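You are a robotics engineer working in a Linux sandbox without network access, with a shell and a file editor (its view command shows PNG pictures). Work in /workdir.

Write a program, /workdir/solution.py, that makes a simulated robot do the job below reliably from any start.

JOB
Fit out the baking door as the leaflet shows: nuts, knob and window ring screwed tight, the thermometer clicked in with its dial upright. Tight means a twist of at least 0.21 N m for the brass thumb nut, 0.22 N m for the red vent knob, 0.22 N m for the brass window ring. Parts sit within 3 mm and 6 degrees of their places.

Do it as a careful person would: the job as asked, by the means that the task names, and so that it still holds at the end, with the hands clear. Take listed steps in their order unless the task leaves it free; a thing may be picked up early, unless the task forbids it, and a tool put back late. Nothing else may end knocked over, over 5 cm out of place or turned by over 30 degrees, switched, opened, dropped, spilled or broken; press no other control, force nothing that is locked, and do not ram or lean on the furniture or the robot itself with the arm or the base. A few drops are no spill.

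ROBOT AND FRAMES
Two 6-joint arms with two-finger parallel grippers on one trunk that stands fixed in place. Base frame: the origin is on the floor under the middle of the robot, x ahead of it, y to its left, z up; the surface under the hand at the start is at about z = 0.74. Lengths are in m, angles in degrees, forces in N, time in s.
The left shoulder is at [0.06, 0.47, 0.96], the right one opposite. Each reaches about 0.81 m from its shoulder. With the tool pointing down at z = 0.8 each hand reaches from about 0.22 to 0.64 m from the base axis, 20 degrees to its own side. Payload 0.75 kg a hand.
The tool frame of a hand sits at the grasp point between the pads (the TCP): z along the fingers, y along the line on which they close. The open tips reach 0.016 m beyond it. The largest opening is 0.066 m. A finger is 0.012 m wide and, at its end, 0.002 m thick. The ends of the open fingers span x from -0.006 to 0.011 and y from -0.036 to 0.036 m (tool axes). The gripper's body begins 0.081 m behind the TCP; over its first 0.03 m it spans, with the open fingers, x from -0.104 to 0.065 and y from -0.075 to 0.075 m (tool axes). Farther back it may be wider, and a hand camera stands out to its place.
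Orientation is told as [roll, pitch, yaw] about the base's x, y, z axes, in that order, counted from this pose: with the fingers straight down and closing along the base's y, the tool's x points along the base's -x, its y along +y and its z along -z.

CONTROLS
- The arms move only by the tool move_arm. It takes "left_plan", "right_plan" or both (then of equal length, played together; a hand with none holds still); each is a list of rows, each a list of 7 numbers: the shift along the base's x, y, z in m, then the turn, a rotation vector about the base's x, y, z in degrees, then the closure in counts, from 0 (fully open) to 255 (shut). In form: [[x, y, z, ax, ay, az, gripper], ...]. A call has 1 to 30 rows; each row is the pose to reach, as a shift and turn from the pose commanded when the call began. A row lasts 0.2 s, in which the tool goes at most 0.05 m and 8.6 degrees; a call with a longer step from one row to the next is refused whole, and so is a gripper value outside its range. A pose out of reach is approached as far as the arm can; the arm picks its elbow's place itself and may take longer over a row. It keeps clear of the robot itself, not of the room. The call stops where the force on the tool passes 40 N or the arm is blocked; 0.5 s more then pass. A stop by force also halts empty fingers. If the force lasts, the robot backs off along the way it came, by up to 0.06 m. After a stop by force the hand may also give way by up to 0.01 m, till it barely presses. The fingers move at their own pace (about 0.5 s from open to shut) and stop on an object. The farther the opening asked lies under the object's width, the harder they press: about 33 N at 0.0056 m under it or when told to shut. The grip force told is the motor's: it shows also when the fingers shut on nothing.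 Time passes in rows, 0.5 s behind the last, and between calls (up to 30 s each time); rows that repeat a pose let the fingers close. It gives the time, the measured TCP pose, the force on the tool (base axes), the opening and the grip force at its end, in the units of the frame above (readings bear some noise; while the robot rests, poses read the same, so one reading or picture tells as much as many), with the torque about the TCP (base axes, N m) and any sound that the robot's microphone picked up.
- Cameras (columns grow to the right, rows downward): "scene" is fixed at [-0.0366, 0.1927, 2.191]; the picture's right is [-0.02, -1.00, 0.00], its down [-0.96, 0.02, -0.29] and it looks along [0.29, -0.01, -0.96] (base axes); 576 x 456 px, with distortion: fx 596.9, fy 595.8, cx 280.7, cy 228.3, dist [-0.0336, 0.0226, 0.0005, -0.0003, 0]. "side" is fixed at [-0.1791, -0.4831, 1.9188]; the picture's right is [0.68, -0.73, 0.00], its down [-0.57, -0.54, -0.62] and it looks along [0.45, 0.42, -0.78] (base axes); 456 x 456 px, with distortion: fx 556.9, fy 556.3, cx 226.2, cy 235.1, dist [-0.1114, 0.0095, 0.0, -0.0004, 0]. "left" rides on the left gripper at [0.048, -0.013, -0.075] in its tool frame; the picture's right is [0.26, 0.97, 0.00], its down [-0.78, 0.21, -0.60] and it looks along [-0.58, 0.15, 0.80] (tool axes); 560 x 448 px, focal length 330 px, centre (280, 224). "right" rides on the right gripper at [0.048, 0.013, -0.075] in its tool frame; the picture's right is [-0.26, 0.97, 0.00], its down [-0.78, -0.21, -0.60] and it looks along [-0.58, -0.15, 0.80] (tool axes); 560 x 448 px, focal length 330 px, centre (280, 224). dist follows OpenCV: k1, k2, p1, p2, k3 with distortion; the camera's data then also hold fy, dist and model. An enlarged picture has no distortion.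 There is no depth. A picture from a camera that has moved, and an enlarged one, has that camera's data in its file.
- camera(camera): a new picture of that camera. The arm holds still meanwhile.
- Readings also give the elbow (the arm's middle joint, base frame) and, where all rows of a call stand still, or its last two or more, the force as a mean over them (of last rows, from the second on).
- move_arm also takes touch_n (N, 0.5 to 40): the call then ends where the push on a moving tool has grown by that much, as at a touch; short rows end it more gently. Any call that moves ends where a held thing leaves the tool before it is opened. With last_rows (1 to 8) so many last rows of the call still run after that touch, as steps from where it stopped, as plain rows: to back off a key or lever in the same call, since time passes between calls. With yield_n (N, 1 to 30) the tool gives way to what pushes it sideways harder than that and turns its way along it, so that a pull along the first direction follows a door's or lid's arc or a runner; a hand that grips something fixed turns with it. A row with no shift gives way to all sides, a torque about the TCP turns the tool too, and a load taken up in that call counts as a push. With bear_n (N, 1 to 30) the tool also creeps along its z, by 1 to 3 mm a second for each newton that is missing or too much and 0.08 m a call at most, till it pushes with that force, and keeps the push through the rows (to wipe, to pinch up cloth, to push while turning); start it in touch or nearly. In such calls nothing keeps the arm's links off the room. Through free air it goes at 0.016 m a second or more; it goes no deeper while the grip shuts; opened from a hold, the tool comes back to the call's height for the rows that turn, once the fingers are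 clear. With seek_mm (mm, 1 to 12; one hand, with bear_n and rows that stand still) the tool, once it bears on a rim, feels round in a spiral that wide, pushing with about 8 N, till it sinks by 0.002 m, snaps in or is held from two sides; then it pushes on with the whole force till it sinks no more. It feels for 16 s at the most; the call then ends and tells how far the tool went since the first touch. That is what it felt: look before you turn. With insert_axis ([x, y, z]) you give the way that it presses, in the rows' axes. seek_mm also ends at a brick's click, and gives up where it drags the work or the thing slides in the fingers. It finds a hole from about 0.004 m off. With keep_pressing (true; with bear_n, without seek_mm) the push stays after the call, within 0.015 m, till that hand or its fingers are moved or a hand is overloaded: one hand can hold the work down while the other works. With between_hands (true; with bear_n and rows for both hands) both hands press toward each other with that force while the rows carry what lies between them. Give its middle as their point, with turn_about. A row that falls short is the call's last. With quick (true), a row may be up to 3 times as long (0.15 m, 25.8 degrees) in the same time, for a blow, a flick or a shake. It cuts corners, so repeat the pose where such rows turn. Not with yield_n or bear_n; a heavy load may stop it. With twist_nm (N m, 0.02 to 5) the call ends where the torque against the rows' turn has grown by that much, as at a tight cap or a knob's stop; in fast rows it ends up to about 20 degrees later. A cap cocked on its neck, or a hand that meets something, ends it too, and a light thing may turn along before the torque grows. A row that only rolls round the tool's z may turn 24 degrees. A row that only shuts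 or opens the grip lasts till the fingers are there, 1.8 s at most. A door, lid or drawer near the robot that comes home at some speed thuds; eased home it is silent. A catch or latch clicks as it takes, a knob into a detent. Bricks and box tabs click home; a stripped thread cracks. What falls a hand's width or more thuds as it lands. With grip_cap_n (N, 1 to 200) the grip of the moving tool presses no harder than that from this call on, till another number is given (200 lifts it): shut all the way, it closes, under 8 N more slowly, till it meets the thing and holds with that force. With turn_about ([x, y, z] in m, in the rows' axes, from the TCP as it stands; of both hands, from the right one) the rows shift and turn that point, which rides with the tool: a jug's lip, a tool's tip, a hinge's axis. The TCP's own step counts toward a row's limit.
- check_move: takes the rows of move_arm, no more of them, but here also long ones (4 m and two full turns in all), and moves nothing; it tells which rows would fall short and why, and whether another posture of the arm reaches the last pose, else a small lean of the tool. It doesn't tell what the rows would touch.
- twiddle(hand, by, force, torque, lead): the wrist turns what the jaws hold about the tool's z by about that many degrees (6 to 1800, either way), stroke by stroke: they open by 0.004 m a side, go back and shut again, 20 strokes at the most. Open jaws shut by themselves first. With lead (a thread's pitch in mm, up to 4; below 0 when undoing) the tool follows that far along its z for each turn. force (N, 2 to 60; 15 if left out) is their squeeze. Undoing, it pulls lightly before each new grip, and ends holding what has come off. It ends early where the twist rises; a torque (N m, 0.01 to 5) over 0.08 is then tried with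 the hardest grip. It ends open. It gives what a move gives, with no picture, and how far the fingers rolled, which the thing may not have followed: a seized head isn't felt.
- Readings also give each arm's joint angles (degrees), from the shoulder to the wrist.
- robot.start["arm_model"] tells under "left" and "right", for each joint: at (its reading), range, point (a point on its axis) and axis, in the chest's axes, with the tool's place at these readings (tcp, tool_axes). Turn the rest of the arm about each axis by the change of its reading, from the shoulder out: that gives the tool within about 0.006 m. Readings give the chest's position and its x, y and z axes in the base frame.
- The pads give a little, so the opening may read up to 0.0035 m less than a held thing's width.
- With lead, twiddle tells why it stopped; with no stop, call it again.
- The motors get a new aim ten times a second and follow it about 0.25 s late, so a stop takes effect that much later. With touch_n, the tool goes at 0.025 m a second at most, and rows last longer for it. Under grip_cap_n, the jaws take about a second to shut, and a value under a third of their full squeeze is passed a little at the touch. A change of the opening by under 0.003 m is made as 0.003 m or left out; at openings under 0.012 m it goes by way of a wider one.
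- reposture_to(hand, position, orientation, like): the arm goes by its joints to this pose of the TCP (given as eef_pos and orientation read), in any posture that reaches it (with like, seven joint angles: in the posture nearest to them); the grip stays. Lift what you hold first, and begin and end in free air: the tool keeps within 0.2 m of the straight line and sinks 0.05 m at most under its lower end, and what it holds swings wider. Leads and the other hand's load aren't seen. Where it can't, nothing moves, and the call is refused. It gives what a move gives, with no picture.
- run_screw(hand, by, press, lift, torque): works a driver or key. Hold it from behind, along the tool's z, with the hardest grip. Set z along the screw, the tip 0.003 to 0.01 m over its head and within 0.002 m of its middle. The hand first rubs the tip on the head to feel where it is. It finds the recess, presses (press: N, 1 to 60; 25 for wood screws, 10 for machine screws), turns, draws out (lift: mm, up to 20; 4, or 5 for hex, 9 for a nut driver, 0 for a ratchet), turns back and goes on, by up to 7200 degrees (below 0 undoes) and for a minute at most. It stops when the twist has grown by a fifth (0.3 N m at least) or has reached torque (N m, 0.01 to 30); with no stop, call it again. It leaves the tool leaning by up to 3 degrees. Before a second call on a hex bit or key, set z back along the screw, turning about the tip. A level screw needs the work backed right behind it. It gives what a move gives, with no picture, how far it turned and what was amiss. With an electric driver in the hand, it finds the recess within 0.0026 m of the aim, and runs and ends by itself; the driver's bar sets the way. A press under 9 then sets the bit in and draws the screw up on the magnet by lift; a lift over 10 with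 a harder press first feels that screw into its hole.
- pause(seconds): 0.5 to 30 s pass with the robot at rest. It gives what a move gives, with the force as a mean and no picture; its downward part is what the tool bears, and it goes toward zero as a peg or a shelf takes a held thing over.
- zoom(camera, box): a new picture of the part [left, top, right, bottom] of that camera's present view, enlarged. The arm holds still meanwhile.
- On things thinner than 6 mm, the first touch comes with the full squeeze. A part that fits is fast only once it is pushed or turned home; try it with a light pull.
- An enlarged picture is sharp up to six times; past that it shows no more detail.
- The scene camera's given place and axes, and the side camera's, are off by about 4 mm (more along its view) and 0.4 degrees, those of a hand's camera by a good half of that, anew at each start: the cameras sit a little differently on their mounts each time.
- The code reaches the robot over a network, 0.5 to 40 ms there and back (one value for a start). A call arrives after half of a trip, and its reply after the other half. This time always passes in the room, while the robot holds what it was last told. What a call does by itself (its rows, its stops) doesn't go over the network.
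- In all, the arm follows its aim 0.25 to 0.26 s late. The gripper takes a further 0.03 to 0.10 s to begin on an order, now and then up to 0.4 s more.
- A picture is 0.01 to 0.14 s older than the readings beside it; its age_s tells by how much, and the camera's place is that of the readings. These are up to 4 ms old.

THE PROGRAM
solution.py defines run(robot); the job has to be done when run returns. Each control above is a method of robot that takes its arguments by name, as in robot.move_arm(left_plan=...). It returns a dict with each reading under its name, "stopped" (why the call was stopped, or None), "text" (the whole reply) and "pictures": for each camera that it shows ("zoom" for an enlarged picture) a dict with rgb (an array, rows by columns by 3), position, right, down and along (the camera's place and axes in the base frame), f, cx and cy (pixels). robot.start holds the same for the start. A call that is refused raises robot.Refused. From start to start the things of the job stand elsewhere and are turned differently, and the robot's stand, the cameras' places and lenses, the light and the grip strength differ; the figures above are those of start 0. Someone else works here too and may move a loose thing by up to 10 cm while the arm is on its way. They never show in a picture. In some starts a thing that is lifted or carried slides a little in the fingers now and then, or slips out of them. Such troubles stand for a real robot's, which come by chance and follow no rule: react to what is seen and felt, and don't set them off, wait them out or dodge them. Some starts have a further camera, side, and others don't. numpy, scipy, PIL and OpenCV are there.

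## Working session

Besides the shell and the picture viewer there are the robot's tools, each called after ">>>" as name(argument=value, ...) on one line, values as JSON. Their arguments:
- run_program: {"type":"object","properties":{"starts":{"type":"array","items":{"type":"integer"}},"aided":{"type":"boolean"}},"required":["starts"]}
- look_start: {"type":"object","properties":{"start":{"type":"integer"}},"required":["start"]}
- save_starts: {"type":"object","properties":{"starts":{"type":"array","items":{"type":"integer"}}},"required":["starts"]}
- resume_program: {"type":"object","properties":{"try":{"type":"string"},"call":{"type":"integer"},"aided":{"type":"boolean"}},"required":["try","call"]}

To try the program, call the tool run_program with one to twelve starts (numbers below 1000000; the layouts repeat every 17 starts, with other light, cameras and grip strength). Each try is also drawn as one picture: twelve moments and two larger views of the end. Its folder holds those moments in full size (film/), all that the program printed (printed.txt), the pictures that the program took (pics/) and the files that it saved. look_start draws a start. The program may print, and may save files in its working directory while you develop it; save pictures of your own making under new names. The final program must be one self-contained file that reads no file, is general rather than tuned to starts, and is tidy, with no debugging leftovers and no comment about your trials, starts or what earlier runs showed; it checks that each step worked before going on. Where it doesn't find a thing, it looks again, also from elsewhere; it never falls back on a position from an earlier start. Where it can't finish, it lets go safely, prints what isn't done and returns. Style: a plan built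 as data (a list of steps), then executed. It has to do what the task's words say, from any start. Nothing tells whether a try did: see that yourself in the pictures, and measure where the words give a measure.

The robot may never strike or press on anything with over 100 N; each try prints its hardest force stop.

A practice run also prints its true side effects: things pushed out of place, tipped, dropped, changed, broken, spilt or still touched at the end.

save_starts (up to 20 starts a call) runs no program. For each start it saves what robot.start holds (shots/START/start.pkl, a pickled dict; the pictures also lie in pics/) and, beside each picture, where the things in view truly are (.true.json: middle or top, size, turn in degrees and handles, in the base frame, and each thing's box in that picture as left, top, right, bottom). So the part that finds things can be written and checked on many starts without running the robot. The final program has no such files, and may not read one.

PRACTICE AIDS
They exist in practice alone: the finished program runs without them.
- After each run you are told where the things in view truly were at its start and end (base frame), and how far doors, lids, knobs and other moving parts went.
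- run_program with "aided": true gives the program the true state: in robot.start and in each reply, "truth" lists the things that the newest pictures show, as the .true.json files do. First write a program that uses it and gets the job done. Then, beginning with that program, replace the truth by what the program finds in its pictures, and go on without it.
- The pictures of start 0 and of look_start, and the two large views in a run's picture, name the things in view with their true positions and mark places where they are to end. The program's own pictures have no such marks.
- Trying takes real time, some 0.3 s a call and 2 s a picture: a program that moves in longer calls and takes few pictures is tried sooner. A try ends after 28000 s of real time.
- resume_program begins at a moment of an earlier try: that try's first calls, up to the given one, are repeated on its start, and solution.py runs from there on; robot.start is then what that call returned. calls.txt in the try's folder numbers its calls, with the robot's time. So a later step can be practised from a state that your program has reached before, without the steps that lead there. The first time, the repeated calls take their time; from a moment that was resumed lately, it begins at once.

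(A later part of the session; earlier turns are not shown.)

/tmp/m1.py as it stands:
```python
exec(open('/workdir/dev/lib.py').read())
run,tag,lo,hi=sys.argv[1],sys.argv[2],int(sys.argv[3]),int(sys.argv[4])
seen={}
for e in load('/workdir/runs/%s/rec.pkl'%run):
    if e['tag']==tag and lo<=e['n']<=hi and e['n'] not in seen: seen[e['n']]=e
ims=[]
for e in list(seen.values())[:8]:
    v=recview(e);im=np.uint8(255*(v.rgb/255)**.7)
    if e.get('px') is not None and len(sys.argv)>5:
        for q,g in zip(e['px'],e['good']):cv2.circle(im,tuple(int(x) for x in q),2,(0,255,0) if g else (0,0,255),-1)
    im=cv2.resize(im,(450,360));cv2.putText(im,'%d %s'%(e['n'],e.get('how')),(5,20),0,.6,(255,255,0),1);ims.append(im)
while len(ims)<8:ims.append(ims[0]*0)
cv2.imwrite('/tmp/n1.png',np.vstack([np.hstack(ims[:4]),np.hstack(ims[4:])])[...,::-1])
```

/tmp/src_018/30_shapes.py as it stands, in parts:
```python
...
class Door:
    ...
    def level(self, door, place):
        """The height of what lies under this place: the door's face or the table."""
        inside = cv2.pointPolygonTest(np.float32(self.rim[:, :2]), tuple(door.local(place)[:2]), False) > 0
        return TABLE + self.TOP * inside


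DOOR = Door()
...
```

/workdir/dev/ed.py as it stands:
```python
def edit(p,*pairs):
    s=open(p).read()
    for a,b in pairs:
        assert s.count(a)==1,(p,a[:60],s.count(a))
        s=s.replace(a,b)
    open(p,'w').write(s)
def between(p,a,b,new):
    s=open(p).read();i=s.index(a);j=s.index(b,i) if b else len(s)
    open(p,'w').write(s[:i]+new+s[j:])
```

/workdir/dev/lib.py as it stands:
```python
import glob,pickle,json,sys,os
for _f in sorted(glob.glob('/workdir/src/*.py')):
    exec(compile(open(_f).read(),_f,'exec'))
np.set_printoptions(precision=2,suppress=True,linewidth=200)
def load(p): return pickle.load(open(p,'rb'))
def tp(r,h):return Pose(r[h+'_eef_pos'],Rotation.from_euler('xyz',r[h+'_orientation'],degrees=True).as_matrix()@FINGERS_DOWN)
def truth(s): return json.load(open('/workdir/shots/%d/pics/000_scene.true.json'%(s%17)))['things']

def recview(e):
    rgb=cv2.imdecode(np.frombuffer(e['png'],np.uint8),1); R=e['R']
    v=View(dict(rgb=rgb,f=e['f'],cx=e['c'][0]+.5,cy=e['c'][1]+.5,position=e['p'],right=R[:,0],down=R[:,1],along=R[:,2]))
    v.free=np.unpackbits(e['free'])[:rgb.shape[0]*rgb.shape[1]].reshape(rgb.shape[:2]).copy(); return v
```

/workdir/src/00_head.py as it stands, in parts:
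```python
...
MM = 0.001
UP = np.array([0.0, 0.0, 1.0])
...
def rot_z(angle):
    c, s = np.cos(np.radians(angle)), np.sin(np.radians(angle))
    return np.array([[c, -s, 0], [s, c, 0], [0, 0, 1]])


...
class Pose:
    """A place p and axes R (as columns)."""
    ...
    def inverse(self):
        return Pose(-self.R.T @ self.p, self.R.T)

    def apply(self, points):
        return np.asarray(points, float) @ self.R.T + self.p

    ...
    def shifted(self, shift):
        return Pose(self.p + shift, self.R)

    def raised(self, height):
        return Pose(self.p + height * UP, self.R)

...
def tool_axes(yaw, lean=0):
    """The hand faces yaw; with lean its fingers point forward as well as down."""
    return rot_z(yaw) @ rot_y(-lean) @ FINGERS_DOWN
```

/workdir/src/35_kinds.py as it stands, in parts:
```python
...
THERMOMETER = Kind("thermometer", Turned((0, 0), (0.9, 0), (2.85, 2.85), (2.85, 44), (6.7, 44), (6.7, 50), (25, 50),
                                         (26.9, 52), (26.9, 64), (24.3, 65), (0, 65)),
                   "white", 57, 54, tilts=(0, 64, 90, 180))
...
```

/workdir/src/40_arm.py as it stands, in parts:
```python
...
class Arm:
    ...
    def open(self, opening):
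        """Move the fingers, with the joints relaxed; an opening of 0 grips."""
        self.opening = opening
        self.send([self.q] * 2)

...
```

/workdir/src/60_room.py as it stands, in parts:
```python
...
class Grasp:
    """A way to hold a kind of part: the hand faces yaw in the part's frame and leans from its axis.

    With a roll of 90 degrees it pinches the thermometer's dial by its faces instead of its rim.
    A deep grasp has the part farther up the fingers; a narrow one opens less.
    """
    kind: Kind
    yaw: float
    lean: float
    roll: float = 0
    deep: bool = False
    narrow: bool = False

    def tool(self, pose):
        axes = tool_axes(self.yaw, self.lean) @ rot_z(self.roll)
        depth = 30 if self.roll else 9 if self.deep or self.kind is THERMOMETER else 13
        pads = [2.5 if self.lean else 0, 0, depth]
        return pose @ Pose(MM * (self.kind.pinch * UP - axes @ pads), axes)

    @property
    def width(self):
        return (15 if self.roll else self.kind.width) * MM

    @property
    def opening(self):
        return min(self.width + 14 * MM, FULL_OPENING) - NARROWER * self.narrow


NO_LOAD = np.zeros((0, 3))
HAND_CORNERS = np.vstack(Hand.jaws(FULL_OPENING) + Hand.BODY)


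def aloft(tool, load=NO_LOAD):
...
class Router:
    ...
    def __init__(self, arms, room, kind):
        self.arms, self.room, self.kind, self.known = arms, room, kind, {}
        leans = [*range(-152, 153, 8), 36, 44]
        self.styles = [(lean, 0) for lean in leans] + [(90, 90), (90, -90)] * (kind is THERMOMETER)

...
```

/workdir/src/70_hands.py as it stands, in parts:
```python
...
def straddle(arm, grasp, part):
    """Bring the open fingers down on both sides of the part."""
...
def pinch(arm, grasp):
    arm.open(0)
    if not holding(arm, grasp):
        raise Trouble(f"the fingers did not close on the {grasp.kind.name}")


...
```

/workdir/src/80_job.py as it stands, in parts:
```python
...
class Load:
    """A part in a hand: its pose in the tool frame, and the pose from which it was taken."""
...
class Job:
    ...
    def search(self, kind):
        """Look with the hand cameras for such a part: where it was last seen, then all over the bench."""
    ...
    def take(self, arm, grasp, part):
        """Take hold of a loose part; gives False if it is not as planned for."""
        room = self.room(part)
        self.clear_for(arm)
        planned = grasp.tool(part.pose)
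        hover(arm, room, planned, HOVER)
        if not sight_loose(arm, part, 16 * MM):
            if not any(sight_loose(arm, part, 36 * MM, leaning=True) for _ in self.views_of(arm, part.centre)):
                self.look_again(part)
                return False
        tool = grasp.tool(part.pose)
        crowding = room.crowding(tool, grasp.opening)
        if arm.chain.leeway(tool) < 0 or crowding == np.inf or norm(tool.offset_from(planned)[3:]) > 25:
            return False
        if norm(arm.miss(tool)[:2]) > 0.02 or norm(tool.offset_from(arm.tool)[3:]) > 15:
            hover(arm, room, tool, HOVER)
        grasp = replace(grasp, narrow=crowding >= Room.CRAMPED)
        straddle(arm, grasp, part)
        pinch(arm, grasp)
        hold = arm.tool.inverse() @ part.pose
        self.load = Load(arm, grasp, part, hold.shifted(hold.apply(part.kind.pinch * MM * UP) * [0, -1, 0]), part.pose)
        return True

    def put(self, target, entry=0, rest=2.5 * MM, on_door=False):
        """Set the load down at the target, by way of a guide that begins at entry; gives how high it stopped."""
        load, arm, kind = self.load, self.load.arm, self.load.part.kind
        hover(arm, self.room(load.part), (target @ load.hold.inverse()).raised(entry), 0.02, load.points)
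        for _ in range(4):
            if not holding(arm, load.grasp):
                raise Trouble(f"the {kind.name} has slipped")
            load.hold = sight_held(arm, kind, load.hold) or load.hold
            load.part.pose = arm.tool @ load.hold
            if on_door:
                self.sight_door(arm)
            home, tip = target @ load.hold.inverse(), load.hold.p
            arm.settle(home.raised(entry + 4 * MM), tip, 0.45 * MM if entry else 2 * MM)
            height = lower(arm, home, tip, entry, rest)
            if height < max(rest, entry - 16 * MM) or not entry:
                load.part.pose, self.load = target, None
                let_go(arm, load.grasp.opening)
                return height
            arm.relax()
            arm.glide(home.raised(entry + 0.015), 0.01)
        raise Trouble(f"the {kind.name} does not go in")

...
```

>>> run_program(starts=[89,91,94,96], aided=true)

```text
start 89: the program ran to its end; ended at 1867 s after 1026 calls; force stops 0; side effects: door nut1 on the floor; picture: runs/019_start89/film.png
truly, at the start (base frame, m): long ceramic spacer middle [0.264, 0.317, 0.758], turned 8.0 degrees; long ceramic spacer middle [0.381, 0.543, 0.758], turned -41.0 degrees; wooden handle bar middle [0.56, 0.434, 0.751], turned -8.0 degrees; steel vent disc middle [0.436, -0.198, 0.749], turned 84.0 degrees; short brass collar middle [0.622, -0.01, 0.748], turned 140.0 degrees; round sight glass middle [0.602, -0.163, 0.746], turned 109.0 degrees; stepped ceramic bush middle [0.412, -0.311, 0.754], turned 137.0 degrees; brass thumb nut middle [0.6, 0.364, 0.748], turned -139.0 degrees; brass thumb nut middle [0.235, 0.561, 0.748], turned 145.0 degrees; red vent knob middle [0.646, -0.306, 0.75],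 turned -147.0 degrees; brass window ring middle [0.607, 0.069, 0.752], turned -87.0 degrees; oven thermometer middle [0.451, 0.343, 0.767], turned -65.0 degrees; baking door middle [0.395, 0.09, 0.791], turned -90.0 degrees
truly, at the end (base frame, m): long ceramic spacer middle [0.38, 0.015, 0.79], turned -110.0 degrees; long ceramic spacer middle [0.38, 0.164, 0.79], turned -91.0 degrees; wooden handle bar middle [0.56, 0.434, 0.751], turned -8.0 degrees; steel vent disc middle [0.436, -0.198, 0.749], turned 84.0 degrees; short brass collar middle [0.788, -0.107, 0.75], turned -180.0 degrees; round sight glass middle [0.474, 0.025, 0.79], turned 180.0 degrees; stepped ceramic bush middle [0.475, 0.155, 0.774], turned -149.0 degrees; brass thumb nut middle [0.38, 0.015, 0.845], turned -158.0 degrees; brass thumb nut middle [-0.21, 0.11, 0.008], turned 144.0 degrees; red vent knob middle [0.295, 0.09, 0.824], turned 34.0 degrees; brass window ring middle [0.475, 0.025, 0.793], turned -178.0 degrees; oven thermometer middle [0.475, 0.155, 0.796], turned 85.0 degrees; red sealing ring middle [0.35, -0.98, 0.755], turned -90.0 degrees
1026 calls 4898 s ['drop left thumb nut: the left arm stopped in row 5 (left hand): the hel', 'fit left thumb nut: no thumb nut is to be seen', 'fit left thumb nut: no thumb nut is to be seen', 'fit left thumb nut: no thumb nut is to be seen', 'fit collar: no collar is to be seen', 'fit collar: no collar is to be seen', 'fit collar: no collar is to be seen']

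start 91: the program ran to its end; ended at 1872 s after 1046 calls; force stops 0; side effects: door bezel is still touched; door gauge is still touched; picture: runs/019_start91/film.png
truly, at the start (base frame, m): long ceramic spacer middle [0.442, 0.388, 0.758], turned 42.0 degrees; long ceramic spacer middle [0.464, 0.457, 0.758], turned 13.0 degrees; wooden handle bar middle [0.361, 0.311, 0.751], turned 1.0 degrees; steel vent disc middle [0.293, -0.163, 0.749], turned -101.0 degrees; short brass collar middle [0.445, -0.248, 0.748], turned 124.0 degrees; round sight glass middle [0.401, -0.19, 0.746], turned -141.0 degrees; stepped ceramic bush middle [0.605, 0.089, 0.754], turned -49.0 degrees; brass thumb nut middle [0.282, 0.407, 0.748], turned 107.0 degrees; brass thumb nut middle [0.261, 0.46, 0.748], turned 90.0 degrees; red vent knob middle [0.302, -0.331, 0.75], turned 158.0 degrees; brass window ring middle [0.61, -0.254, 0.752], turned -151.0 degrees; oven thermometer middle [0.291, 0.59, 0.767], turned -146.0 degrees; baking door middle [0.395, 0.09, 0.791], turned -90.0 degrees
truly, at the end (base frame, m): 
1046 calls 5201 s ['fit left thumb nut: no hand can bring the thumb nut to its place', 'fit left thumb nut: no hand can bring the thumb nut to its place', 'fit left thumb nut: no hand can bring the thumb nut to its place', 'fit thermometer: no thermometer is to be seen', 'fit thermometer: no thermometer is to be seen', 'fit thermometer: no thermometer is to be seen', 'CAP in fit window ring']

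start 94: the program ran to its end; ended at 1517 s after 810 calls; force stops 0; side effects: door nut1 on the floor; picture: runs/019_start94/film.png
truly, at the start (base frame, m): long ceramic spacer middle [0.329, 0.343, 0.758], turned 154.0 degrees; long ceramic spacer middle [0.55, 0.341, 0.758], turned 158.0 degrees; wooden handle bar middle [0.635, 0.438, 0.751], turned -101.0 degrees; steel vent disc middle [0.355, -0.197, 0.749], turned 29.0 degrees; short brass collar middle [0.585, -0.207, 0.748], turned -59.0 degrees; round sight glass middle [0.39, -0.337, 0.746], turned -176.0 degrees; stepped ceramic bush middle [0.594, -0.399, 0.754], turned -18.0 degrees; brass thumb nut middle [0.265, 0.41, 0.748], turned -165.0 degrees; brass thumb nut middle [0.263, 0.356, 0.748], turned 158.0 degrees; red vent knob middle [0.601, -0.342, 0.75], turned -112.0 degrees; brass window ring middle [0.507, -0.176, 0.752], turned -147.0 degrees; oven thermometer middle [0.412, 0.352, 0.767], turned 70.0 degrees; baking door middle [0.395, 0.09, 0.791], turned -90.0 degrees
truly, at the end (base frame, m): long ceramic spacer middle [0.38, 0.164, 0.79], turned 139.0 degrees; long ceramic spacer middle [0.38, 0.014, 0.79], turned 36.0 degrees; wooden handle bar middle [0.637, 0.438, 0.751], turned -100.0 degrees; steel vent disc middle [0.353, -0.197, 0.749], turned 28.0 degrees; short brass collar middle [0.295, 0.09, 0.78], turned -50.0 degrees; round sight glass middle [0.475, 0.024, 0.79], turned 124.0 degrees; stepped ceramic bush middle [0.475, 0.154, 0.774], turned 143.0 degrees; brass thumb nut middle [0.38, 0.015, 0.845], turned -90.0 degrees; brass thumb nut middle [-0.062, 0.308, 0.008], turned 91.0 degrees; red vent knob middle [0.295, 0.09, 0.824],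 turned 175.0 degrees; brass window ring middle [0.475, 0.025, 0.793], turned -169.0 degrees; oven thermometer middle [0.474, 0.155, 0.803], turned 47.0 degrees; red sealing ring middle [0.35, -0.98, 0.755], turned -90.0 degrees
810 calls 4036 s ['fit left thumb nut: no thumb nut is to be seen', 'fit left thumb nut: no thumb nut is to be seen', 'fit left thumb nut: no thumb nut is to be seen']

start 96: the program ran to its end; ended at 1894 s after 1011 calls; force stops 0; side effects: door gauge on the floor; picture: runs/019_start96/film.png
truly, at the start (base frame, m): long ceramic spacer middle [0.59, 0.315, 0.758], turned 167.0 degrees; long ceramic spacer middle [0.39, 0.555, 0.758], turned -75.0 degrees; wooden handle bar middle [0.652, 0.467, 0.751], turned -44.0 degrees; steel vent disc middle [0.499, -0.379, 0.749], turned 4.0 degrees; short brass collar middle [0.332, -0.236, 0.748], turned -123.0 degrees; round sight glass middle [0.444, -0.151, 0.746], turned -131.0 degrees; stepped ceramic bush middle [0.661, -0.16, 0.754], turned 170.0 degrees; brass thumb nut middle [0.521, 0.381, 0.748], turned -132.0 degrees; brass thumb nut middle [0.397, 0.38, 0.748], turned 59.0 degrees; red vent knob middle [0.553, -0.165, 0.75], turned -2.0 degrees; brass window ring middle [0.615, -0.405, 0.752], turned -112.0 degrees; oven thermometer middle [0.46, 0.485, 0.778], turned -90.0 degrees; baking door middle [0.495, 0.09, 0.791], turned -90.0 degrees
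truly, at the end (base frame, m): long ceramic spacer middle [0.48, 0.015, 0.79], turned -161.0 degrees; long ceramic spacer middle [0.48, 0.165, 0.79], turned -121.0 degrees; wooden handle bar middle [0.652, 0.467, 0.751], turned -44.0 degrees; steel vent disc middle [0.499, -0.379, 0.749], turned 4.0 degrees; short brass collar middle [0.395, 0.091, 0.78], turned -68.0 degrees; round sight glass middle [0.497, -0.12, 0.759], turned -66.0 degrees; stepped ceramic bush middle [0.575, 0.156, 0.774], turned 29.0 degrees; brass thumb nut middle [0.48, 0.015, 0.845], turned 176.0 degrees; brass thumb nut middle [0.48, 0.165, 0.845], turned 95.0 degrees; red vent knob middle [0.395, 0.09, 0.824], turned -87.0 degrees; brass window ring middle [0.615, -0.405, 0.752], turned -112.0 degrees
1011 calls 5201 s ['fit left thumb nut: no hand can bring the thumb nut to its place', 'fit bush: the bush does not go in', 'fit thermometer: no thermometer is to be seen', 'fit thermometer: no thermometer is to be seen', 'fit thermometer: no thermometer is to be seen', 'fit sight glass: no hand can bring the sight glass to its place', 'CAP in fit sight glass']
```

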